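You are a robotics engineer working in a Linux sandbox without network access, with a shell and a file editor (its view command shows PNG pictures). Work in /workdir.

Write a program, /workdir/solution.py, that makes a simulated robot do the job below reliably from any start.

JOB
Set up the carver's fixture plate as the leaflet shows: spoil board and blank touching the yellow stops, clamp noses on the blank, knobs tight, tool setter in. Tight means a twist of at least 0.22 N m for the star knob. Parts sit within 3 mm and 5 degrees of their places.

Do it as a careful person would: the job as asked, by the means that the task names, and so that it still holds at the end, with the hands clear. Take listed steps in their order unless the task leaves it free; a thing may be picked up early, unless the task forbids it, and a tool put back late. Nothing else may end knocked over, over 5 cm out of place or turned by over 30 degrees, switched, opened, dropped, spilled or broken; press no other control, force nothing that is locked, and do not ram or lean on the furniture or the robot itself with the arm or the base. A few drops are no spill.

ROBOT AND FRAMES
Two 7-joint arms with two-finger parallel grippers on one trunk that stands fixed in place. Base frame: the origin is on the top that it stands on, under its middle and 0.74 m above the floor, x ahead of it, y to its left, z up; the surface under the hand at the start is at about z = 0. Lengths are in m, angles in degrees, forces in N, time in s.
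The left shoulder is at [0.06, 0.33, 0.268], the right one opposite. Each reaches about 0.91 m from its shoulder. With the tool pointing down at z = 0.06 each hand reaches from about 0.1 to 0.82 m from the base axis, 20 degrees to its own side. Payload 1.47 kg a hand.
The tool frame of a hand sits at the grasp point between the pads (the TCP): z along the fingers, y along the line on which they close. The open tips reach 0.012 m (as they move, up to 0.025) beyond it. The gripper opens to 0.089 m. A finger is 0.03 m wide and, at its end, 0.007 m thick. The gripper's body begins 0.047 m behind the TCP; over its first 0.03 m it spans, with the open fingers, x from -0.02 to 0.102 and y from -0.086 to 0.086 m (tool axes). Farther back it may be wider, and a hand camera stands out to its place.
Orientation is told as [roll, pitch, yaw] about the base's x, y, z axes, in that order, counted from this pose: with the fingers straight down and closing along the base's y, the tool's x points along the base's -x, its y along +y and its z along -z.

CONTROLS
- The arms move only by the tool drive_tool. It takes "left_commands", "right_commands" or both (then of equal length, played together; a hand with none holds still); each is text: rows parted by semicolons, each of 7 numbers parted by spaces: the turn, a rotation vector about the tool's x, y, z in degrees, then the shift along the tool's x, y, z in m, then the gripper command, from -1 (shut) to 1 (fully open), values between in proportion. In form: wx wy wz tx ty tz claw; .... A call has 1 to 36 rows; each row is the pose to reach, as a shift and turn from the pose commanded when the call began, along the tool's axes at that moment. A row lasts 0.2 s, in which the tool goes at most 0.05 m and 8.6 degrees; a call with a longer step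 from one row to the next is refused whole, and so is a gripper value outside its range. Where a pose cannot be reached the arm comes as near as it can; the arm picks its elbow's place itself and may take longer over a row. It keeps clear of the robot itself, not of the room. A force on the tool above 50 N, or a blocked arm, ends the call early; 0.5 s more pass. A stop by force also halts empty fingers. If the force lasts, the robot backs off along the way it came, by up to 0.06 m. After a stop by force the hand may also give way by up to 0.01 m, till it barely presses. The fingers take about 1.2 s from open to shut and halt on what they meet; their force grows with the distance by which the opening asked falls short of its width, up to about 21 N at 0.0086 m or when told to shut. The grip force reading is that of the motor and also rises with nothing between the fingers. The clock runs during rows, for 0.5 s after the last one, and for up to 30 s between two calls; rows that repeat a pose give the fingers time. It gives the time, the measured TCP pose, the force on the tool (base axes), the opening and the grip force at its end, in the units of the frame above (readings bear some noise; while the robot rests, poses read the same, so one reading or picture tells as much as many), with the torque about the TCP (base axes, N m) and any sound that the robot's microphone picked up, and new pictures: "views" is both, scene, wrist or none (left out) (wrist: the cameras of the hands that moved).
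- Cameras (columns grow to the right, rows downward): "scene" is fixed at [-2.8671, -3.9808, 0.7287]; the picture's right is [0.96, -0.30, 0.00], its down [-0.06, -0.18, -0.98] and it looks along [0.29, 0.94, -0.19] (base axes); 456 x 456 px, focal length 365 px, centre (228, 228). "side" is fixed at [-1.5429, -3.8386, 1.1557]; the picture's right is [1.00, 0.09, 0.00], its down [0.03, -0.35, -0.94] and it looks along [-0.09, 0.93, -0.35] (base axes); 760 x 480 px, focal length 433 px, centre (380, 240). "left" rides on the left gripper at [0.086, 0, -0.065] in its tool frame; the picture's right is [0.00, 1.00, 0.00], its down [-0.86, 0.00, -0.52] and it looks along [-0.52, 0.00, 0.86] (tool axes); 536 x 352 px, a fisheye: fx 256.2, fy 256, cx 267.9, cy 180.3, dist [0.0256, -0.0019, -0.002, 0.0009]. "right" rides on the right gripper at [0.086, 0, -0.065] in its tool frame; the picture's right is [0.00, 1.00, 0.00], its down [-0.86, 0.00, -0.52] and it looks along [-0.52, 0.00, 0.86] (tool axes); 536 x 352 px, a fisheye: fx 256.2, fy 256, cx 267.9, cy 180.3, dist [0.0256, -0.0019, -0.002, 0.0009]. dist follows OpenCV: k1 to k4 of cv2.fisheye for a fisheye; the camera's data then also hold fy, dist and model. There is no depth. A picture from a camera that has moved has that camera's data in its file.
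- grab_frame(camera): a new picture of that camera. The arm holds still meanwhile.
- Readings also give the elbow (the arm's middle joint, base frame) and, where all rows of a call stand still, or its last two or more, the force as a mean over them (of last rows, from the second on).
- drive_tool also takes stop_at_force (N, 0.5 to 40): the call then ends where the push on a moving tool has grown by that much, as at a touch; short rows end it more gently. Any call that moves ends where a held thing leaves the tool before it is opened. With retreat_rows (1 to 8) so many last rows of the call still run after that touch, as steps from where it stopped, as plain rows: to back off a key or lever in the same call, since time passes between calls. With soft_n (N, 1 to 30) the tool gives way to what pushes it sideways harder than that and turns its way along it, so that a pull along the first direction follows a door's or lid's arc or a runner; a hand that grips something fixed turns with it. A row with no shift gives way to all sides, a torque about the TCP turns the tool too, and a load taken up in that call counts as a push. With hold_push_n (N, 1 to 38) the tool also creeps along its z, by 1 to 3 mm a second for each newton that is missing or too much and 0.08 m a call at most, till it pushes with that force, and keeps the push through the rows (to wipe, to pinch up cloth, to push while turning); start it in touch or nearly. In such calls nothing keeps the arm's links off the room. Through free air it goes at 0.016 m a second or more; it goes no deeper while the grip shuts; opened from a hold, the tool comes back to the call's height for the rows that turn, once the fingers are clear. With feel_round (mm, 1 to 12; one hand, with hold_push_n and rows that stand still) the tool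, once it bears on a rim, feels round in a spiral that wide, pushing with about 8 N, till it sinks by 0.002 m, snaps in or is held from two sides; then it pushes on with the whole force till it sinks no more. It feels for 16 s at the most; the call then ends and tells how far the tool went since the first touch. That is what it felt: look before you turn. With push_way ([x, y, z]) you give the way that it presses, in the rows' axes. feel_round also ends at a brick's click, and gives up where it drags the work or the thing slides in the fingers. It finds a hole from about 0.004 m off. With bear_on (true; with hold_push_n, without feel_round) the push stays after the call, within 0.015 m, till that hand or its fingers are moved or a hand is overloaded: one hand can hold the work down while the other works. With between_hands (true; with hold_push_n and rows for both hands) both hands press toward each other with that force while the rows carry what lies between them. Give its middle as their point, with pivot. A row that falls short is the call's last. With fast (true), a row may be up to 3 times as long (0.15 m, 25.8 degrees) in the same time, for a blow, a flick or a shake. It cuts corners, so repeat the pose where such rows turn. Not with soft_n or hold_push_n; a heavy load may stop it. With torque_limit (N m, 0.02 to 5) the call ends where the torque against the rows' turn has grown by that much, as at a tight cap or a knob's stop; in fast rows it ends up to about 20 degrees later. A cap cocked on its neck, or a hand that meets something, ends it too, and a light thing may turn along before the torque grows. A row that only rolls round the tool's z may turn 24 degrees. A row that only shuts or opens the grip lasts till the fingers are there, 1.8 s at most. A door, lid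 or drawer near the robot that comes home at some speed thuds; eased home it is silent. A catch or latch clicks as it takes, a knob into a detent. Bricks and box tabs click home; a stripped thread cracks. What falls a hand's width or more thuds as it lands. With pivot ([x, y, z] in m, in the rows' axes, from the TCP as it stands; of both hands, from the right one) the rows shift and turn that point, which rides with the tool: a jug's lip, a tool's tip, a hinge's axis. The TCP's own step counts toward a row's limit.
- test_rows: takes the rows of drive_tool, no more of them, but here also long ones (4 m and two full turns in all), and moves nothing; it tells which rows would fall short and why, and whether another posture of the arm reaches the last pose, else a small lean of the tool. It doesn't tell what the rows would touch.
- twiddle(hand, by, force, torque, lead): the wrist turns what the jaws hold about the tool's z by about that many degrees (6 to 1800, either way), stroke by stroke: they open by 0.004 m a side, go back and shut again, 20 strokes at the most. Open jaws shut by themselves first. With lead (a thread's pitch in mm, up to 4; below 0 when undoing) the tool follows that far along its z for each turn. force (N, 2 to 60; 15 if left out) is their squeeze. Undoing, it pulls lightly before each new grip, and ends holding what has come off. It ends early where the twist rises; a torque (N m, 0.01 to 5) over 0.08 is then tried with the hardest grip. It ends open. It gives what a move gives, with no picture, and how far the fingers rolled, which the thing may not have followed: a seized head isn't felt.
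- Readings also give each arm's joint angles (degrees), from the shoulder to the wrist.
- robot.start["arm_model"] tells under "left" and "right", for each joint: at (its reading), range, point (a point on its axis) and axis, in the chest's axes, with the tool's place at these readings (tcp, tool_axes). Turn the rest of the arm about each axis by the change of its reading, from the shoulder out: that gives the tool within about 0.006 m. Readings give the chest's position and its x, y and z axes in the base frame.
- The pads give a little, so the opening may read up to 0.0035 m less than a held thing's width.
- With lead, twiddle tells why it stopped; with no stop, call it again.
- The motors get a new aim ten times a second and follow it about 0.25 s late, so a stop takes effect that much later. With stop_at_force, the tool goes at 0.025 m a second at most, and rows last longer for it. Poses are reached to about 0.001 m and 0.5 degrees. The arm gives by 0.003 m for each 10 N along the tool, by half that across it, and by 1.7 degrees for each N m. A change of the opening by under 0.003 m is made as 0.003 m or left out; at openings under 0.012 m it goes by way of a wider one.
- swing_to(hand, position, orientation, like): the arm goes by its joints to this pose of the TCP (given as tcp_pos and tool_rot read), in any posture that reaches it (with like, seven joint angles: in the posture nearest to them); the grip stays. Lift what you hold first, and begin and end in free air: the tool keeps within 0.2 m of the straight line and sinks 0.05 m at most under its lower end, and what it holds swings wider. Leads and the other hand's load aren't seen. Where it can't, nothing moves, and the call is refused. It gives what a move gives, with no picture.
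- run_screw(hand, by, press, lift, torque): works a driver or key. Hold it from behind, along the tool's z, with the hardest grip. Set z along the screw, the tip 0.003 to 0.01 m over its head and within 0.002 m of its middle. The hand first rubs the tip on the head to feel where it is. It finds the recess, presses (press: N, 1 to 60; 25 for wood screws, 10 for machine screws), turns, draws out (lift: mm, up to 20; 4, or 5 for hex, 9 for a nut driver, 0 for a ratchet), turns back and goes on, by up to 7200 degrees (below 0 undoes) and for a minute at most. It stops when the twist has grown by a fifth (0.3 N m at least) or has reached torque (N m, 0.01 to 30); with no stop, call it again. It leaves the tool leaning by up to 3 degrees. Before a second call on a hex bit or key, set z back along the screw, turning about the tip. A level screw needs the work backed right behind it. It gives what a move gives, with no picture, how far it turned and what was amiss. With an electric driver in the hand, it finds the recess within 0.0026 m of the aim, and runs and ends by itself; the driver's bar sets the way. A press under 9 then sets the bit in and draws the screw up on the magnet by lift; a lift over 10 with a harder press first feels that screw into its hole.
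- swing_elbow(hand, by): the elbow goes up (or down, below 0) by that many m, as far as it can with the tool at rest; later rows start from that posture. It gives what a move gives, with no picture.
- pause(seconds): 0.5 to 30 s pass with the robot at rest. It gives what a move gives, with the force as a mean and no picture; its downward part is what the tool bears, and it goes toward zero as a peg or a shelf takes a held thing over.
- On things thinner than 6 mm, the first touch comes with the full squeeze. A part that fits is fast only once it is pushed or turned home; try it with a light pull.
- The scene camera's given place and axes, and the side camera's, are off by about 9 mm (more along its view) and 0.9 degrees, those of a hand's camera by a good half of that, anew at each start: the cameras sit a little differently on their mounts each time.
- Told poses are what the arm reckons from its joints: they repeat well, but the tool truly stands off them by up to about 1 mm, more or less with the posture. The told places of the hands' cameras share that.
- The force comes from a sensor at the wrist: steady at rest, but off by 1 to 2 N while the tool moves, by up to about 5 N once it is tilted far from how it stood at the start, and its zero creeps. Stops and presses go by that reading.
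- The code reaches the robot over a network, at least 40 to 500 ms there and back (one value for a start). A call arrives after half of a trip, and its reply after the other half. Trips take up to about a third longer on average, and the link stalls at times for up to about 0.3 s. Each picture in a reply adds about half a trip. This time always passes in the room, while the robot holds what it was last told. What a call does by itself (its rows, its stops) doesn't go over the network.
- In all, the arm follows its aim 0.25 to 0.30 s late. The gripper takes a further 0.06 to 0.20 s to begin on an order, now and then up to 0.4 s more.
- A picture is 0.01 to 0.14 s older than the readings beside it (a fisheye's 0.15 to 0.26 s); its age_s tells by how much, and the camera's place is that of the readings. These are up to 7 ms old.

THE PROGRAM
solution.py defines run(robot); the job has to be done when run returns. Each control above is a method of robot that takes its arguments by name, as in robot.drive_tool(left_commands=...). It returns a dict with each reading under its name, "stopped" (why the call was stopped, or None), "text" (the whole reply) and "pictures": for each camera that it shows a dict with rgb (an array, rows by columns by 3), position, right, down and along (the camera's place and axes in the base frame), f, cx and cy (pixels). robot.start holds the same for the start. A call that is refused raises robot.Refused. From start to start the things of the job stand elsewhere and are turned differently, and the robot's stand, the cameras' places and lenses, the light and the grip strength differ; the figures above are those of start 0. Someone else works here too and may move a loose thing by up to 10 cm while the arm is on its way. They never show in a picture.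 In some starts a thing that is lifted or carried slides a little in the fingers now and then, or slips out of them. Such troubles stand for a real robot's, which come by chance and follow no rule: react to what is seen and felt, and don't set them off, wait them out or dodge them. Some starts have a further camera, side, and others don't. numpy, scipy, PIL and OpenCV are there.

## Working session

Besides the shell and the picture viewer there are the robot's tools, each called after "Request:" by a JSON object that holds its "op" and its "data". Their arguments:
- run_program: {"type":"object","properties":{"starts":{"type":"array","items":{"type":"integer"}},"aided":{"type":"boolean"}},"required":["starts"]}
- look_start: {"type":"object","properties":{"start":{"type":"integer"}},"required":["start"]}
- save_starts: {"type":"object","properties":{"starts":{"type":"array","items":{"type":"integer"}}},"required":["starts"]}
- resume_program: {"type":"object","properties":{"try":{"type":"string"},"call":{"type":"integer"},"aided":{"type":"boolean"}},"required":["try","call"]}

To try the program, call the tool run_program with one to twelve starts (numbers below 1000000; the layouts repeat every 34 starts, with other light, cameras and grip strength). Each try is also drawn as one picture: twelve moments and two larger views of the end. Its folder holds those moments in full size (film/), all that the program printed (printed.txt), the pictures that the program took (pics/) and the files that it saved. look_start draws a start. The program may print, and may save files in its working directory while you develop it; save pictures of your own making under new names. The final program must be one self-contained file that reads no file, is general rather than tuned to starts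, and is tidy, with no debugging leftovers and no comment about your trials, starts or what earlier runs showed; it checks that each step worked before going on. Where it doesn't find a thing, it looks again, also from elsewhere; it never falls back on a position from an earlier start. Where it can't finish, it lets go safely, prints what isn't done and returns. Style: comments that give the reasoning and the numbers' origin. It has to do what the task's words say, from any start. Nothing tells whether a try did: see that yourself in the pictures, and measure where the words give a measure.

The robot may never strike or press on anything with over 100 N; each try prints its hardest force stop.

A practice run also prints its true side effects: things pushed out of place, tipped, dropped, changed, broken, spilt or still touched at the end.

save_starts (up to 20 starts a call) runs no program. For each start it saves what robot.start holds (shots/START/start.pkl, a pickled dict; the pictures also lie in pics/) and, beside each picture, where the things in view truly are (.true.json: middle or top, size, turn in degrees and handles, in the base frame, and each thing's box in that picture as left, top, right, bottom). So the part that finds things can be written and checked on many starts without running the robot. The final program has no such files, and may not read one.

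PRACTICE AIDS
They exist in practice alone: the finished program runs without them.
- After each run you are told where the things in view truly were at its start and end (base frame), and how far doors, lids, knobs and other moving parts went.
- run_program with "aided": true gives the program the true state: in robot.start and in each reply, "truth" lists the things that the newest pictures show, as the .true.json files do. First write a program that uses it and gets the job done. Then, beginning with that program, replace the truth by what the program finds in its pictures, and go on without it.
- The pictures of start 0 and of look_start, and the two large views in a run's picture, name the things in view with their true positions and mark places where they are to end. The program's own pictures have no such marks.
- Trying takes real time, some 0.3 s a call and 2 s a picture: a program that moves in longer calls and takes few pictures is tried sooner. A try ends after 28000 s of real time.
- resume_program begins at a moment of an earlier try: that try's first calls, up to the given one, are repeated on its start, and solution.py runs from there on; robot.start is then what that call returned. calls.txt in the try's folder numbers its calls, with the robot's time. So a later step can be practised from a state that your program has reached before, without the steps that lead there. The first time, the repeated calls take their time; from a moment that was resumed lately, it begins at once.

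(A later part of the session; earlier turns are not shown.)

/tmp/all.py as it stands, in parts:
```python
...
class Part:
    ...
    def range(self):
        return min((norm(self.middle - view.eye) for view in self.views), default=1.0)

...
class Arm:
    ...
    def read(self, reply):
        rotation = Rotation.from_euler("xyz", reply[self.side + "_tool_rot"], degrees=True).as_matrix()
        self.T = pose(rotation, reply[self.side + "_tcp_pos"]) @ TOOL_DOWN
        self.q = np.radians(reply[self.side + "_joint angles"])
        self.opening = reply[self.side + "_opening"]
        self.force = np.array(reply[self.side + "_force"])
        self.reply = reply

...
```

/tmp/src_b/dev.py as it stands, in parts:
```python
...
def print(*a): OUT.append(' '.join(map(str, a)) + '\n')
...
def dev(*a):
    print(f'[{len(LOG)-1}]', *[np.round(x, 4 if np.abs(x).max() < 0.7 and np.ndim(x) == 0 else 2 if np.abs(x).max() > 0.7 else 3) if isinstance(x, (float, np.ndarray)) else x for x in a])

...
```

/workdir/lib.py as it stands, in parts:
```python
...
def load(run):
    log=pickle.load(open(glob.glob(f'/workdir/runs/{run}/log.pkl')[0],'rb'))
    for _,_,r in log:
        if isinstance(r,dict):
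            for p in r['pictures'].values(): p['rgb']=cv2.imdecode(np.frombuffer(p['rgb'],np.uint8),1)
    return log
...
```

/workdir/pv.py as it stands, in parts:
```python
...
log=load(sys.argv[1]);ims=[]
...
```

Request:
{"op": "run_program", "data": {"starts": [301,306,2,3]}}

```text
start 301: the program ran to its end; ended at 594 s after 291 calls; force stops 0; side effects: none; picture: runs/045_start301/film.png
truly, at the start (base frame, m): yellow stop middle [0.559, 0.237, 0.018], turned -150.0 degrees; red heel post middle [0.442, 0.331, 0.021], turned 4.0 degrees; blue strap clamp middle [0.24, -0.579, 0.005], turned 127.0 degrees; yellow stop middle [0.451, -0.017, 0.018], turned 37.0 degrees; red heel post middle [0.514, 0.335, 0.021], turned 173.0 degrees; blue strap clamp middle [0.465, -0.389, 0.005], turned -158.0 degrees; yellow stop middle [0.473, 0.294, 0.018], turned -4.0 degrees; red heel post middle [0.475, 0.032, 0.021], turned -171.0 degrees; blue strap clamp middle [0.273, -0.399, 0.005], turned 164.0 degrees; spoil board middle [0.151, 0.177, 0.005], turned 100.0 degrees; thick carving blank middle [0.338, 0.201, 0.009], turned -87.0 degrees; green tool setter middle [0.198, -0.311, 0.016], turned 173.0 degrees; star knob middle [0.148, -0.201, 0.012], turned -122.0 degrees; star knob middle [0.386, -0.341, 0.012], turned 17.0 degrees; star knob middle [0.257, -0.293, 0.012], turned 134.0 degrees; drilled post block middle [0.453, 0.173, 0.01], turned -90.0 degrees
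truly, at the end (base frame, m): yellow stop middle [0.559, 0.237, 0.018], turned -150.0 degrees; red heel post middle [0.442, 0.331, 0.021], turned 4.0 degrees; blue strap clamp middle [0.58, -0.442, 0.005], turned -90.0 degrees; yellow stop middle [0.139, -0.101, 0.008], turned 151.0 degrees; red heel post middle [0.501, -0.519, 0.021], turned 66.0 degrees; blue strap clamp middle [0.465, -0.389, 0.005], turned -158.0 degrees; yellow stop middle [0.473, 0.294, 0.018], turned -4.0 degrees; red heel post middle [0.475, 0.032, 0.021], turned -171.0 degrees; blue strap clamp middle [0.273, -0.399, 0.005], turned 164.0 degrees; spoil board middle [0.151, 0.177, 0.005], turned 100.0 degrees; thick carving blank middle [0.338, 0.201, 0.009], turned -87.0 degrees; green tool setter middle [0.579, 0.338, 0.016], turned 87.0 degrees; star knob middle [0.148, -0.201, 0.012], turned -122.0 degrees; star knob middle [0.38, -0.462, 0.012], turned 60.0 degrees; star knob middle [0.257, -0.293, 0.012], turned 134.0 degrees
TEST yellow stop [ 0.085 -0.042  0.008]
TEST slanted pick yellow stop [ 0.085 -0.042  0.008] left 30
TEST slanted pick done
TEST laid [ 0.139 -0.102  0.008] 90
TEST trouble there is no room to set it down as it is held
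TEST cannot push
TEST strap clamp [ 0.181 -0.028  0.005]
TEST slanted pick strap clamp [ 0.181 -0.028  0.005] right 15
TEST slanted pick done
TEST laid [ 0.579 -0.442  0.005] 0
TEST tool setter [0.088 0.013 0.016]
TEST slanted pick tool setter [0.088 0.013 0.016] left 30
TEST slanted pick done
TEST laid [0.579 0.339 0.016] 0
TEST star knob [0.087 0.02  0.012]
TEST slanted pick star knob [0.087 0.02  0.012] right 30
TEST slanted pick done
TEST laid [ 0.381 -0.463  0.012] 0
Not done: yellow stop, yellow stop, yellow stop, spoil board, blank, red heel post, red heel post, red heel post, strap clamp, strap clamp, strap clamp, star knob, star knob, star knob, tool setter.
calls 292 cpu 72

start 306: the program ran to its end; ended at 584 s after 274 calls; force stops 0; side effects: none; picture: runs/045_start306/film.png
truly, at the start (base frame, m): yellow stop middle [0.533, 0.228, 0.008], turned -79.0 degrees; red heel post middle [0.614, 0.264, 0.021], turned 148.0 degrees; blue strap clamp middle [0.474, -0.451, 0.005], turned -41.0 degrees; yellow stop middle [0.325, 0.307, 0.018], turned 171.0 degrees; red heel post middle [0.186, -0.003, 0.011], turned 91.0 degrees; blue strap clamp middle [0.34, -0.363, 0.005], turned 128.0 degrees; yellow stop middle [0.629, 0.112, 0.018], turned 94.0 degrees; red heel post middle [0.445, 0.329, 0.021], turned 36.0 degrees; blue strap clamp middle [0.16, -0.243, 0.005], turned 8.0 degrees; spoil board middle [0.095, 0.149, 0.005], turned 168.0 degrees; thick carving blank middle [0.346, 0.154, 0.009], turned -84.0 degrees; green tool setter middle [0.168, -0.48, 0.016], turned 41.0 degrees; star knob middle [0.363, -0.462, 0.012], turned 110.0 degrees; star knob middle [0.417, -0.549, 0.012], turned 112.0 degrees; star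 knob middle [0.175, -0.375, 0.012], turned -22.0 degrees; leaflet middle [0.581, -0.148, 0.133], turned -91.0 degrees
truly, at the end (base frame, m): yellow stop middle [0.533, 0.228, 0.008], turned -79.0 degrees; red heel post middle [0.614, 0.264, 0.021], turned 148.0 degrees; blue strap clamp middle [0.474, -0.451, 0.005], turned -41.0 degrees; yellow stop middle [0.325, 0.307, 0.018], turned 171.0 degrees; red heel post middle [0.14, -0.122, 0.011], turned -120.0 degrees; blue strap clamp middle [0.34, -0.363, 0.005], turned 128.0 degrees; red heel post middle [0.445, 0.329, 0.021], turned 36.0 degrees; blue strap clamp middle [0.159, 0.038, 0.005], turned -150.0 degrees; spoil board middle [0.095, 0.149, 0.005], turned 168.0 degrees; thick carving blank middle [0.346, 0.154, 0.009], turned -84.0 degrees; green tool setter middle [0.26, 0.118, 0.016], turned 136.0 degrees; star knob middle [0.363, -0.462, 0.012], turned 110.0 degrees; star knob middle [0.417, -0.549, 0.012], turned 112.0 degrees; star knob middle [0.377, 0.379, 0.012], turned 30.0 degrees
TEST trouble it does not sit in the fingers as planned
TEST red heel post [ 0.096 -0.     0.011]
TEST slanted pick red heel post [ 0.096 -0.001  0.011] right 30
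TEST slanted pick done
TEST laid [ 0.14  -0.121  0.011] 90
TEST strap clamp [0.087 0.032 0.005]
TEST slanted pick strap clamp [0.087 0.033 0.005] right 30
TEST slanted pick done
TEST laid [0.16  0.038 0.005] 0
TEST tool setter [ 0.158 -0.031  0.016]
TEST slanted pick tool setter [ 0.159 -0.03   0.016] left 15
TEST slanted pick done
TEST laid [0.26  0.118 0.016] 0
TEST star knob [ 0.085 -0.029  0.012]
TEST slanted pick star knob [ 0.085 -0.029  0.012] left 30
TEST slanted pick done
TEST laid [0.378 0.379 0.012] 0
Not done: yellow stop, yellow stop, yellow stop, spoil board, blank, red heel post, red heel post, red heel post, strap clamp, strap clamp, strap clamp, star knob, star knob, star knob, tool setter.
calls 275 cpu 64

start 2: the program ran to its end; ended at 536 s after 218 calls; force stops 0; side effects: none; picture: runs/045_start2/film.png
truly, at the start (base frame, m): yellow stop middle [0.306, 0.445, 0.018], turned -7.0 degrees; red heel post middle [0.428, 0.669, 0.021], turned 43.0 degrees; blue strap clamp middle [0.397, -0.202, 0.005], turned -23.0 degrees; yellow stop middle [0.451, 0.188, 0.018], turned 10.0 degrees; red heel post middle [0.186, 0.298, 0.021], turned 8.0 degrees; blue strap clamp middle [0.433, -0.036, 0.005], turned -11.0 degrees; yellow stop middle [0.295, 0.356, 0.008], turned 57.0 degrees; red heel post middle [0.465, 0.104, 0.021], turned 45.0 degrees; blue strap clamp middle [0.226, -0.16, 0.005], turned -116.0 degrees; spoil board middle [0.155, 0.507, 0.005], turned -144.0 degrees; thick carving blank middle [0.359, 0.463, 0.009], turned -91.0 degrees; green tool setter middle [0.076, 0.072, 0.016], turned -144.0 degrees; star knob middle [0.229, 0.021, 0.012], turned -157.0 degrees; star knob middle [0.16, 0.179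, 0.012], turned 73.0 degrees; star knob middle [0.379, -0.286, 0.012], turned -156.0 degrees; leaflet middle [0.624, 0.091, 0.133], turned -88.0 degrees
truly, at the end (base frame, m): yellow stop middle [0.306, 0.445, 0.018], turned -7.0 degrees; red heel post middle [0.105, -0.037, 0.011], turned -10.0 degrees; blue strap clamp middle [0.397, -0.202, 0.005], turned -23.0 degrees; yellow stop middle [0.055, -0.035, 0.008], turned 148.0 degrees; red heel post middle [0.186, 0.298, 0.021], turned 8.0 degrees; blue strap clamp middle [0.096, 0.027, 0.005], turned 17.0 degrees; yellow stop middle [0.295, 0.356, 0.008], turned 57.0 degrees; red heel post middle [0.465, 0.104, 0.021], turned 45.0 degrees; blue strap clamp middle [0.226, -0.16, 0.005], turned -116.0 degrees; spoil board middle [0.155, 0.507, 0.005], turned -144.0 degrees; thick carving blank middle [0.359, 0.463, 0.009], turned -91.0 degrees; green tool setter middle [0.16, 0.077, 0.016], turned -132.0 degrees; star knob middle [0.34, -0.062, 0.012], turned 180.0 degrees; star knob middle [0.16, 0.179, 0.012], turned 73.0 degrees; star knob middle [0.379, -0.286, 0.012], turned -156.0 degrees
[48] REFUSED swing_to it found no way there; nothing moved
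TEST yellow stop [ 0.053 -0.035  0.008]
TEST trouble no slanted plan
TEST red heel post [ 0.088 -0.023  0.011]
TEST slanted pick red heel post [ 0.088 -0.023  0.011] left 30
TEST trouble it did not come up with the hand
TEST strap clamp [0.096 0.027 0.005]
TEST trouble no slanted plan
TEST tool setter [0.063 0.075 0.016]
TEST slanted pick tool setter [0.064 0.075 0.016] right 15
TEST slanted pick done
TEST laid [0.16  0.077 0.016] 0
TEST star knob [0.227 0.021 0.012]
TEST slanted pick star knob [0.227 0.021 0.012] right 15
TEST slanted pick done
TEST laid [ 0.341 -0.062  0.012] 0
Not done: yellow stop, yellow stop, yellow stop, spoil board, blank, red heel post, red heel post, red heel post, strap clamp, strap clamp, strap clamp, star knob, star knob, star knob, tool setter.
calls 219 cpu 63

start 3: the program ran to its end; ended at 628 s after 283 calls; force stops 0; side effects: none; picture: runs/045_start3/film.png
truly, at the start (base frame, m): yellow stop middle [0.068, 0.175, 0.018], turned -4.0 degrees; red heel post middle [0.523, 0.398, 0.021], turned -47.0 degrees; blue strap clamp middle [0.469, -0.39, 0.005], turned 156.0 degrees; yellow stop middle [0.411, 0.471, 0.018], turned 143.0 degrees; red heel post middle [0.257, 0.355, 0.021], turned 49.0 degrees; blue strap clamp middle [0.37, -0.266, 0.005], turned 118.0 degrees; yellow stop middle [0.201, 0.242, 0.018], turned 28.0 degrees; red heel post middle [0.513, 0.129, 0.021], turned 4.0 degrees; blue strap clamp middle [0.046, -0.144, 0.005], turned -74.0 degrees; spoil board middle [0.258, 0.257, 0.005], turned -89.0 degrees; thick carving blank middle [0.341, 0.313, 0.009], turned -90.0 degrees; green tool setter middle [0.29, -0.226, 0.016], turned -86.0 degrees; star knob middle [0.334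, -0.391, 0.012], turned -2.0 degrees; star knob middle [0.453, -0.258, 0.012], turned 88.0 degrees; star knob middle [0.223, -0.252, 0.012], turned -95.0 degrees; drilled post block middle [0.453, 0.273, 0.01], turned -90.0 degrees
truly, at the end (base frame, m): yellow stop middle [0.068, 0.175, 0.018], turned -4.0 degrees; red heel post middle [0.523, 0.398, 0.021], turned -47.0 degrees; blue strap clamp middle [0.469, -0.39, 0.005], turned 156.0 degrees; yellow stop middle [0.411, 0.471, 0.018], turned 143.0 degrees; red heel post middle [0.257, 0.355, 0.021], turned 49.0 degrees; blue strap clamp middle [0.37, -0.266, 0.005], turned 118.0 degrees; yellow stop middle [0.14, 0.118, 0.008], turned -59.0 degrees; red heel post middle [0.6, 0.454, 0.021], turned -133.0 degrees; blue strap clamp middle [0.139, -0.141, 0.005], turned 150.0 degrees; spoil board middle [0.258, 0.257, 0.005], turned -89.0 degrees; thick carving blank middle [0.341, 0.313, 0.009], turned -90.0 degrees; green tool setter middle [0.16, 0.038, 0.016], turned -42.0 degrees; star knob middle [0.334, -0.391, 0.012], turned -2.0 degrees; star knob middle [0.16, -0.041, 0.012], turned 119.0 degrees; star knob middle [0.223, -0.252, 0.012], turned -95.0 degrees
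TEST yellow stop [ 0.076 -0.041  0.008]
TEST slanted pick yellow stop [ 0.077 -0.041  0.008] left 30
TEST slanted pick done
TEST laid [0.141 0.118 0.008] 90
TEST trouble there is no room to set it down as it is held
TEST strap clamp [0.096 0.    0.005]
TEST slanted pick strap clamp [0.096 0.    0.005] left 30
TEST slanted pick done
TEST laid [ 0.139 -0.142  0.005] 0
TEST tool setter [ 0.176 -0.05   0.016]
TEST slanted pick tool setter [ 0.176 -0.05   0.016] right 15
TEST slanted pick done
TEST laid [0.16  0.038 0.016] 0
TEST star knob [ 0.101 -0.041  0.012]
TEST slanted pick star knob [ 0.102 -0.04   0.012] left 15
TEST slanted pick done
TEST laid [ 0.161 -0.042  0.012] 0
Not done: yellow stop, yellow stop, yellow stop, spoil board, blank, red heel post, red heel post, red heel post, strap clamp, strap clamp, strap clamp, star knob, star knob, star knob, tool setter.
calls 284 cpu 68
```

```bash
cd /workdir && head -20 runs/045_start306/dev.txt; echo ------; grep -n -B6 -A4 "did not come up" runs/045_start2/dev.txt; echo -----; grep -n -B6 -A4 "did not come up" runs/043_start33/dev.txt runs/043_start10/dev.txt; echo ----; grep -n -B8 -A4 "no room" runs/043_start10/dev.txt runs/043_start306/dev.txt; cat pv.py
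```

```text
[35] surveyed; missing {}
[47] grip yellow stop right tilt 60 open 0.016 at [0.628 0.112 0.018] fit [0.425 0.075 0.172] 0.2708 0.81 0.2675362 q [69, 88, -54, 34, -5, 75, 102]
TEST trouble it does not sit in the fingers as planned
[62] grip red heel post right tilt 0 open 0.0218 at [ 0.186 -0.003  0.011] fit [ 0.428  0.114 -0.07 ] 0.2309 0.84 0.94994473 q [57, 3, 13, 154, -3, 23, 72]
[66] in hand [-0.8   0.16  1.48] -0.79 0.1805 0.1632 
TEST red heel post [ 0.096 -0.     0.011]
TEST slanted pick red heel post [ 0.096 -0.001  0.011] right 30
[97] grip red heel post right tilt 30 open 0.0406 at [ 0.096 -0.001  0.011] fit [-0.372 -0.077  0.092] 0.2354 0.89 0.9301083 q [51, 11, 18, 143, 30, 47, 33]
TEST slanted pick done
[102] in hand [-0.4   0.03  0.97] 1.6 0.2412 0.2309 
TEST laid [ 0.14  -0.121  0.011] 90
[118] grip strap clamp right tilt 30 open 0.024 at [ 0.16  -0.242  0.005] fit [-0.246  0.359  0.034] 0.0336 0.92 0.81704396 q [57, -19, 10, 175, -15, 51, -20]
[118]    way up 0.0336 0.1396 [0. 0. 1.] 
[123] in hand [ 0.585  0.181 -0.554] 0.1492 0.0239 0.0172 
TEST strap clamp [0.087 0.032 0.005]
TEST slanted pick strap clamp [0.087 0.033 0.005] right 30
[148] grip strap clamp right tilt 30 open 0.0819 at [0.087 0.033 0.005] fit [0.329 0.229 0.004] 0.1208 0.94 0.85591745 q [54, 17, 20, 136, 24, 49, 34]
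[148]    way up 0.1208 0.0454 [0. 0. 1.] 
TEST slanted pick done
[152] in hand [-1.21  0.39  1.55] 0.3832 0.0983 0.0677 
------
8-[90] grip red heel post left tilt 30 open 0.022 at [0.429 0.668 0.021] fit [ 1.48  0.34 -0.01] 0.0928 0.87 0.84474665 q [-35, 42, -2, 87, -10, 79, -19]
9-[96] in hand [-1.18  0.1   3.03] -1.56 0.4443 0.0715 SLID
10-[98] in hand [-0.306 -0.006  0.339] -0.2153 0.0751 0.0698 
11-TEST red heel post [ 0.088 -0.023  0.011]
12-TEST slanted pick red heel post [ 0.088 -0.023  0.011] left 30
13-[131] grip red heel post left tilt 30 open 0.0408 at [ 0.088 -0.023  0.011] fit [0.64  0.515 0.095] 0.2194 0.9 0.92119837 q [79, 16, -7, 134, 30, 55, 27]
14:TEST trouble it did not come up with the hand
15-[146] grip strap clamp left tilt 0 open 0.024 at [ 0.431 -0.037  0.005] fit [0.7  0.33 0.15] 0.0586 0.89 0.933537 q [45, 28, 1, 115, -1, 37, -55]
16-[146]    way up 0.0586 0.2801 [0. 0. 1.] 
17-[150] in hand [-0.99  0.05  1.62] 0.1693 0.0231 0.0149 
18-TEST strap clamp [0.096 0.027 0.005]
-----
runs/043_start33/dev.txt-1-[27] surveyed; missing {}
runs/043_start33/dev.txt-2-[38] grip red heel post left tilt 60 open 0.0217 at [0.259 0.305 0.021] fit [ 0.661 -0.232  0.201] 0.4055 0.85 0.88133067 q [-84, 35, 58, 143, 0, 72, -146]
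runs/043_start33/dev.txt:3:TEST trouble it did not come up with the hand
runs/043_start33/dev.txt-4-[42] surveyed; missing {}
runs/043_start33/dev.txt-5-[52] grip yellow stop left tilt 0 open 0.016 at [0.562 0.419 0.018] fit [-0.01  -0.09   0.086] 0.2276 0.83 0.6756326 q [-11, 23, 1, 119, -1, 38, -100]
runs/043_start33/dev.txt-6-[56] in hand [-0.86 -0.1   0.78] -0.4359 0.0834 0.0728 
runs/043_start33/dev.txt-7-[56] plate [-0.157 -0.127  0.111]
--
runs/043_start10/dev.txt-1-[35] surveyed; missing {}
runs/043_start10/dev.txt-2-[35] surveyed; missing {}
runs/043_start10/dev.txt-3-[45] grip yellow stop left tilt 0 open 0.016 at [0.537 0.323 0.018] fit [ 0.505 -0.081  0.086] 0.1618 0.81 0.66615885 q [2, 18, -1, 127, 1, 34, -41]
runs/043_start10/dev.txt:4:yellow stop: it did not come up with the hand.
runs/043_start10/dev.txt-5-[58] grip yellow stop left tilt 0 open 0.016 at [0.584 0.189 0.018] fit [0.634 0.147 0.033] 0.1142 0.82 0.5991936 q [10, 29, 6, 110, -4, 41, -11]
runs/043_start10/dev.txt-6-[63] in hand [-0.71  0.05  0.98] -0.1248 0.081 0.0707 
runs/043_start10/dev.txt-7-[63] plate [-0.079 -0.071  0.104]
runs/043_start10/dev.txt-8-[66] insert [0. 0. 0.] [ 0.17  -0.191 -0.12 ] [-0.1 -0.5  0.3]
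----
runs/043_start10/dev.txt-19-[128] in hand [-0.94 -0.09  2.32] -1.09 0.3628 0.1014 SLID
runs/043_start10/dev.txt-20-[130] in hand [-0.107  0.055  0.11 ] 0.6337 0.1631 0.1737 
runs/043_start10/dev.txt-21-[130] plate [-0.145 -0.267  0.039]
runs/043_start10/dev.txt-22-[133] insert [0. 0. 0.] [-0.04 -0.13 -1.05] [-0.9  0.3  2.4]
runs/043_start10/dev.txt-23-[137]    check yellow stop misfit 0.11 off 0.7 turned 0.0
runs/043_start10/dev.txt-24-[137]    check yellow stop misfit 0.15 off 0.5 turned 0.0
runs/043_start10/dev.txt-25-[149] grip spoil board right tilt 15 open 0.056 at [0.163 0.189 0.006] fit [1.72 0.11 0.37] 0.2047 0.97 0.9957683 q [77, 21, 2, 134, 0, 9, -2]
runs/043_start10/dev.txt-26-[154] in hand [-0.96  0.22  3.77] -4.06 0.3276 0.0942 SLID
runs/043_start10/dev.txt:27:spoil board: there is no room to set it down as it is held.
runs/043_start10/dev.txt-28-[158] in hand [-0.277 -0.115 -0.295] 0.464 0.1718 0.1628 
runs/043_start10/dev.txt-29-[173] grip spoil board right tilt 0 open 0.056 at [ 0.581 -0.562  0.005] fit [0.383 0.136 0.366] 0.1794 0.98 0.98971 q [-27, 34, 0, 105, 0, 41, 93]
runs/043_start10/dev.txt-30-[178] in hand [-0.31 -0.04  1.32] 0.1136 0.0735 0.0456 
runs/043_start10/dev.txt-31-[178] plate [ 0.134 -0.009  0.036]
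--
runs/043_start306/dev.txt-64-[286]    check yellow stop misfit 0.08 off 0.8 turned 0.0
runs/043_start306/dev.txt-65-[286]    check yellow stop misfit 0.12 off 1.0 turned 0.0
runs/043_start306/dev.txt-66-[286]    check blank misfit 0.16 off 0.4 turned 0.1
runs/043_start306/dev.txt-67-[286]    check red heel post misfit 0.39 off 0.2 turned 0.0
runs/043_start306/dev.txt-68-[295] grip red heel post left tilt 30 open 0.0406 at [0.094 0.009 0.011] fit [-0.329 -0.11   0.044] 0.4063 0.88 0.8927275 q [6, 5, 62, 155, 48, 35, 42]
runs/043_start306/dev.txt-69-[299] in hand [-0.13  0.02  1.01] -0.6734 0.1197 0.0805 
runs/043_start306/dev.txt-70-[315] grip red heel post left tilt 60 open 0.0218 at [0.38  0.357 0.011] fit [0.072 0.15  0.027] 0.1327 0.83 0.9205646 q [100, 55, -63, 143, 0, 47, 123]
runs/043_start306/dev.txt-71-[320] in hand [0.61  0.009 0.435] 3.55 0.3909 0.1944 SLID
runs/043_start306/dev.txt:72:red heel post: there is no room to set it down as it is held.
runs/043_start306/dev.txt-73-[322] in hand [-0.308  0.134  0.203] 0.5647 0.2515 0.2256 
runs/043_start306/dev.txt-74-[338] grip red heel post left tilt 0 open 0.0218 at [0.441 0.358 0.021] fit [0.639 0.087 0.086] 0.1011 0.82 0.9041602 q [-12, 5, 8, 147, -2, 29, 108]
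runs/043_start306/dev.txt-75-[342] in hand [-0.64  0.11  1.06] 0.6034 0.0482 0.0446 
runs/043_start306/dev.txt-76-[342] plate [ 0.114 -0.278 -0.016]
# python3 pv.py run i j k ... -> v/p.png of wrist pictures at or before those calls (rotated 180)
from lib import *
log=load(sys.argv[1]);ims=[]
for i in map(int,sys.argv[2:]):
    while not (isinstance(log[i][2],dict) and log[i][2]['pictures']):i-=1
    p=next(iter(log[i][2]['pictures'].values()));im=np.ascontiguousarray(p['rgb'][::-1,::-1,::-1])
    cv2.putText(im,str(i),(4,16),0,.6,(0,255,255),2);ims.append(im)
sheet('v/p.png',ims,min(3,len(ims)) if len(ims)!=4 else 2)
```

```bash
cd /workdir && export OMP_NUM_THREADS=1 && cat > t94.py <<'E'
from lib import *
run=sys.argv[1];log=load(run)
for i in range(int(sys.argv[2]),int(sys.argv[3])):
    n,kw,r=log[i]
    if not isinstance(r,dict):print(i,n,r);continue
    side=kw.get('hand') or ('left' if 'left_commands' in kw else 'right')
    print(i,n,side,np.array(r[side+'_tcp_pos']),np.array(r[side+'_tool_rot']),r[side+'_opening'],np.array(r[side+'_force']),r['stopped'],list(r['pictures']))
E
python3 t94.py 045_start2 127 141; echo; python3 t94.py 043_start33 34 44; echo; python3 t94.py 043_start10 41 52; python3 pv.py 045_start306 41 47 52
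```

```text
Traceback (most recent call last):
  File "/workdir/t94.py", line 7, in <module>
    print(i,n,side,np.array(r[side+'_tcp_pos']),np.array(r[side+'_tool_rot']),r[side+'_opening'],np.array(r[side+'_force']),r['stopped'],list(r['pictures']))
                            ~^^^^^^^^^^^^^^^^^
KeyError: 'left_tcp_pos'
Traceback (most recent call last):
  File "/workdir/t94.py", line 7, in <module>
    print(i,n,side,np.array(r[side+'_tcp_pos']),np.array(r[side+'_tool_rot']),r[side+'_opening'],np.array(r[side+'_force']),r['stopped'],list(r['pictures']))
                            ~^^^^^^^^^^^^^^^^^
KeyError: 'left_tcp_pos'
Traceback (most recent call last):
  File "/workdir/t94.py", line 7, in <module>
    print(i,n,side,np.array(r[side+'_tcp_pos']),np.array(r[side+'_tool_rot']),r[side+'_opening'],np.array(r[side+'_force']),r['stopped'],list(r['pictures']))
                            ~^^^^^^^^^^^^^^^^^
KeyError: 'left_tcp_pos'
```

View /workdir/v/p.png

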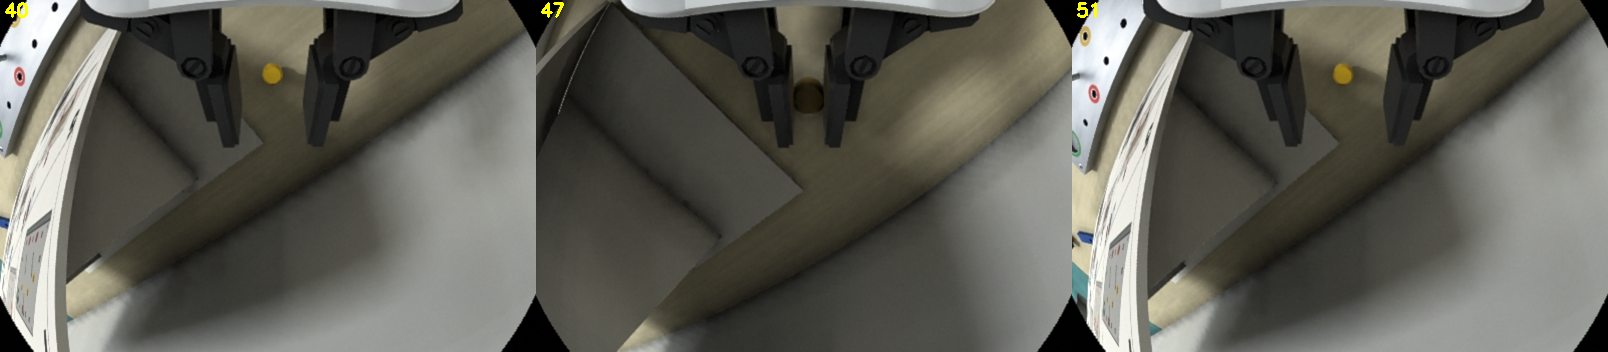

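```bash
cd /workdir && export OMP_NUM_THREADS=1 && python3 - <<'E'
import glob,re
n=0
for f in sorted(glob.glob('runs/0[2-4]*/dev.txt')):
    L=open(f).read().split('\n')
    for i,l in enumerate(L):
        m=re.match(r'\[(\d+)\] grip (.*?) (left|right) tilt (\d+) open (\S+) at \[(.*?)\] fit \[(.*?)\] (\S+) (\S+) (\S+) q',l)
        if not m:continue
        n+=1
        mis,seen,col=map(float,m.group(8,9,10))
        rej=any('does not sit' in x for x in L[i+1:i+3])
        if col<0.42 or rej:print(f[5:-8],m.group(1,2,4,5),m.group(7),mis,seen,round(col,2),'REJ'*rej)
print(n)
E
sed -i "s/    if not isinstance(r,dict):print/    if n=='test_rows':continue\n    if not isinstance(r,dict):print/" t94.py; python3 t94.py 045_start2 127 141; echo; python3 t94.py 043_start33 34 44; echo; python3 t94.py 043_start10 41 52
```

```text
020_start27 ('160', 'spoil board', '30', '0.0559') -0.693 -0.061  0.01  0.169 0.0 0.0 
026_start4 ('591', 'star knob', '15', '0.0346')  2.73  0.3  -0.   0.81 0.9345507 0.9 REJ
026_start4 ('606', 'star knob', '15', '0.0346')  4.9  -0.1   0.02 0.76 0.94256955 0.86 REJ
026_start4 ('621', 'star knob', '15', '0.0346') 3.17 0.01 0.01 0.76 0.9296875 0.9 REJ
026_start5 ('619', 'star knob', '30', '0.0343') -2.96  0.37  0.03 0.74 0.9245179 0.6 REJ
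026_start5 ('634', 'star knob', '30', '0.0343') -1.54  0.01  0.03 0.78 0.92950463 0.6 REJ
026_start5 ('721', 'star knob', '29', '0.0325')  0.286  0.098 -0.054 0.315 0.91182834 0.41 
026_start5 ('804', 'star knob', '32', '0.032') 0.125 0.161 0.051 0.4099 0.8990563 0.41 
026_start5 ('914', 'star knob', '15', '0.0328')  6.25  0.08 -0.01 0.6114 0.9143204 0.74 REJ
026_start6 ('567', 'star knob', '15', '0.0345') -4.64  0.12  0.06 0.72 0.9247121 0.94 REJ
026_start6 ('582', 'star knob', '15', '0.0345')  3.08 -0.03 -0.02 0.83 0.9246519 0.9 REJ
026_start6 ('597', 'star knob', '15', '0.0345') -2.84  0.04  0.   0.81 0.9226938 0.94 REJ
026_start6 ('612', 'star knob', '15', '0.0345') 3.07 0.04 0.03 0.78 0.9330587 0.88 REJ
027_start16 ('939', 'tool setter', '0', '0.0315')  0. -0.  0. 1.0 0.0 0.0 
032_start107 ('311', 'strap clamp', '0', '0.0239') -5.07  0.13  0.13 0.0268 0.9 0.95 REJ
040_start304 ('693', 'tool setter', '60', '0.0324')  0. -0.  0. 1.0 0.0 0.0 
040_start306 ('49', 'yellow stop', '60', '0.0157') -1.12  0.06  0.01 0.5351 0.79 0.37 
045_start306 ('47', 'yellow stop', '60', '0.016') 0.425 0.075 0.172 0.2708 0.81 0.27 REJ
1653
128 drive_tool left [ 0.1011 -0.0282  0.0381] [  0.2 -30.2 158.3] 0.0568 [ 1.  -0.1  1. ] None []
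129 drive_tool left [ 0.102  -0.0284  0.0304] [ -0.2 -29.9 158.5] 0.0568 [0.9 0.1 1.2] None []
130 drive_tool left [ 0.102  -0.0284  0.0306] [ -0.2 -29.9 158.5] 0.0408 [0.9 0.1 1.4] None []
131 drive_tool left [ 0.102  -0.0284  0.0306] [ -0.2 -29.9 158.5] 0.0408 [0.7 0.2 1.3] None ['left']
132 drive_tool left [ 0.102  -0.0281  0.0456] [ -0.2 -29.9 158.5] 0.0408 [0.9 0.2 0.6] None []
133 drive_tool left [ 0.1298 -0.0393  0.121 ] [  0.1 -29.6 158.5] 0.0147 [0.5 0.2 1. ] stopped in row 6 (left hand): the held thing left the tool; the commanded pose is now the measured one []
134 drive_tool left [ 0.1298 -0.0392  0.121 ] [  0.  -29.7 158.5] 0.0227 [0.8 0.2 0.8] None []
135 drive_tool left [ 0.1299 -0.039   0.1349] [  0.  -29.7 158.5] 0.0227 [0.9 0.1 0.8] None []
136 drive_tool left [ 0.1299 -0.0391  0.1349] [  0.  -29.7 158.5] 0.04 [0.8 0.1 0.7] None []
137 drive_tool left [ 0.1299 -0.0391  0.1348] [  0.  -29.7 158.5] 0.04 [0.9 0.  0.8] None ['left']
138 swing_to left [ 0.4292 -0.046   0.1292] [ 0.2 -0.1 78.7] 0.04 [0.4 0.1 0.1] None []
139 drive_tool left [ 0.4288 -0.0461  0.1294] [ 0.1 -0.1 78.7] 0.04 [0.1 0.3 0. ] None ['left']
140 swing_to left [ 0.4291 -0.0443  0.1293] [ 0.1 -0.1 78.7] 0.04 [0.3 0.2 0.1] None []

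35 drive_tool left [0.2651 0.3118 0.0534] [-0.6 60.2 48.7] 0.0376 [ 1.7  0.1 -1.1] None []
36 drive_tool left [0.2647 0.3109 0.0466] [ 0.4 60.  50.1] 0.0376 [ 1.5  0.1 -1.3] None []
37 drive_tool left [0.2646 0.3109 0.0467] [ 0.4 60.  50.1] 0.0217 [ 1.5  0.1 -0.9] None []
38 drive_tool left [0.2646 0.3109 0.0467] [ 0.4 60.  50.1] 0.0217 [ 1.5  0.1 -1. ] None ['left']
39 drive_tool left [0.2645 0.3108 0.0604] [ 0.4 60.  50.1] 0.0217 [ 1.7  0.2 -1.5] None []
40 drive_tool left [0.2651 0.3108 0.1498] [ 0.5 59.7 50.2] 0.0 [ 1.6  0.  -1.1] stopped in row 4 (left hand): the held thing left the tool; the commanded pose is now the measured one []
41 drive_tool left [0.265  0.3107 0.1497] [ 0.4 59.8 50.1] 0.0401 [ 1.7  0.  -1.3] None []
42 drive_tool left [0.265  0.3107 0.1497] [ 0.5 59.8 50.1] 0.0401 [ 1.6  0.  -1.1] None ['left']
43 drive_tool left [0.265  0.3107 0.1497] [ 0.4 59.8 50.1] 0.0319 [ 1.6  0.2 -1.3] None []

42 drive_tool left [0.5363 0.3241 0.0518] [ -0.1  -0.4 138.6] 0.0319 [ 0.1 -0.1  0.5] None []
43 drive_tool left [0.5367 0.3239 0.0442] [  0.    0.1 138.6] 0.0319 [0.  0.  0.2] None []
44 drive_tool left [0.5367 0.324  0.0443] [  0.    0.1 138.6] 0.016 [-0.2  0.1  0.2] None []
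45 drive_tool left [0.5367 0.324  0.0443] [  0.    0.1 138.6] 0.016 [0.  0.2 0. ] None ['left']
46 drive_tool left [0.5363 0.3241 0.0593] [  0.    0.1 138.6] 0.016 [ 0.1 -0.6 -0.5] None []
47 drive_tool left [0.5366 0.3238 0.1497] [  0.    0.1 138.6] 0.0 [-0.2 -0.5 -0.1] stopped in row 4 (left hand): the held thing left the tool; the commanded pose is now the measured one []
48 drive_tool left [0.5366 0.3238 0.1495] [  0.    0.1 138.6] 0.04 [-0.3 -0.5 -0.2] None []
49 drive_tool left [0.5366 0.3237 0.1495] [  0.    0.1 138.6] 0.04 [-0.1 -0.4 -0.2] None ['left']
50 drive_tool left [0.5366 0.3237 0.1495] [  0.    0.1 138.6] 0.0319 [-0.2 -0.5 -0.3] None []
51 swing_to left [0.5844 0.1895 0.1299] [  0.3   0.1 151.2] 0.0319 [-0.6 -0.2 -0.2] None []
```

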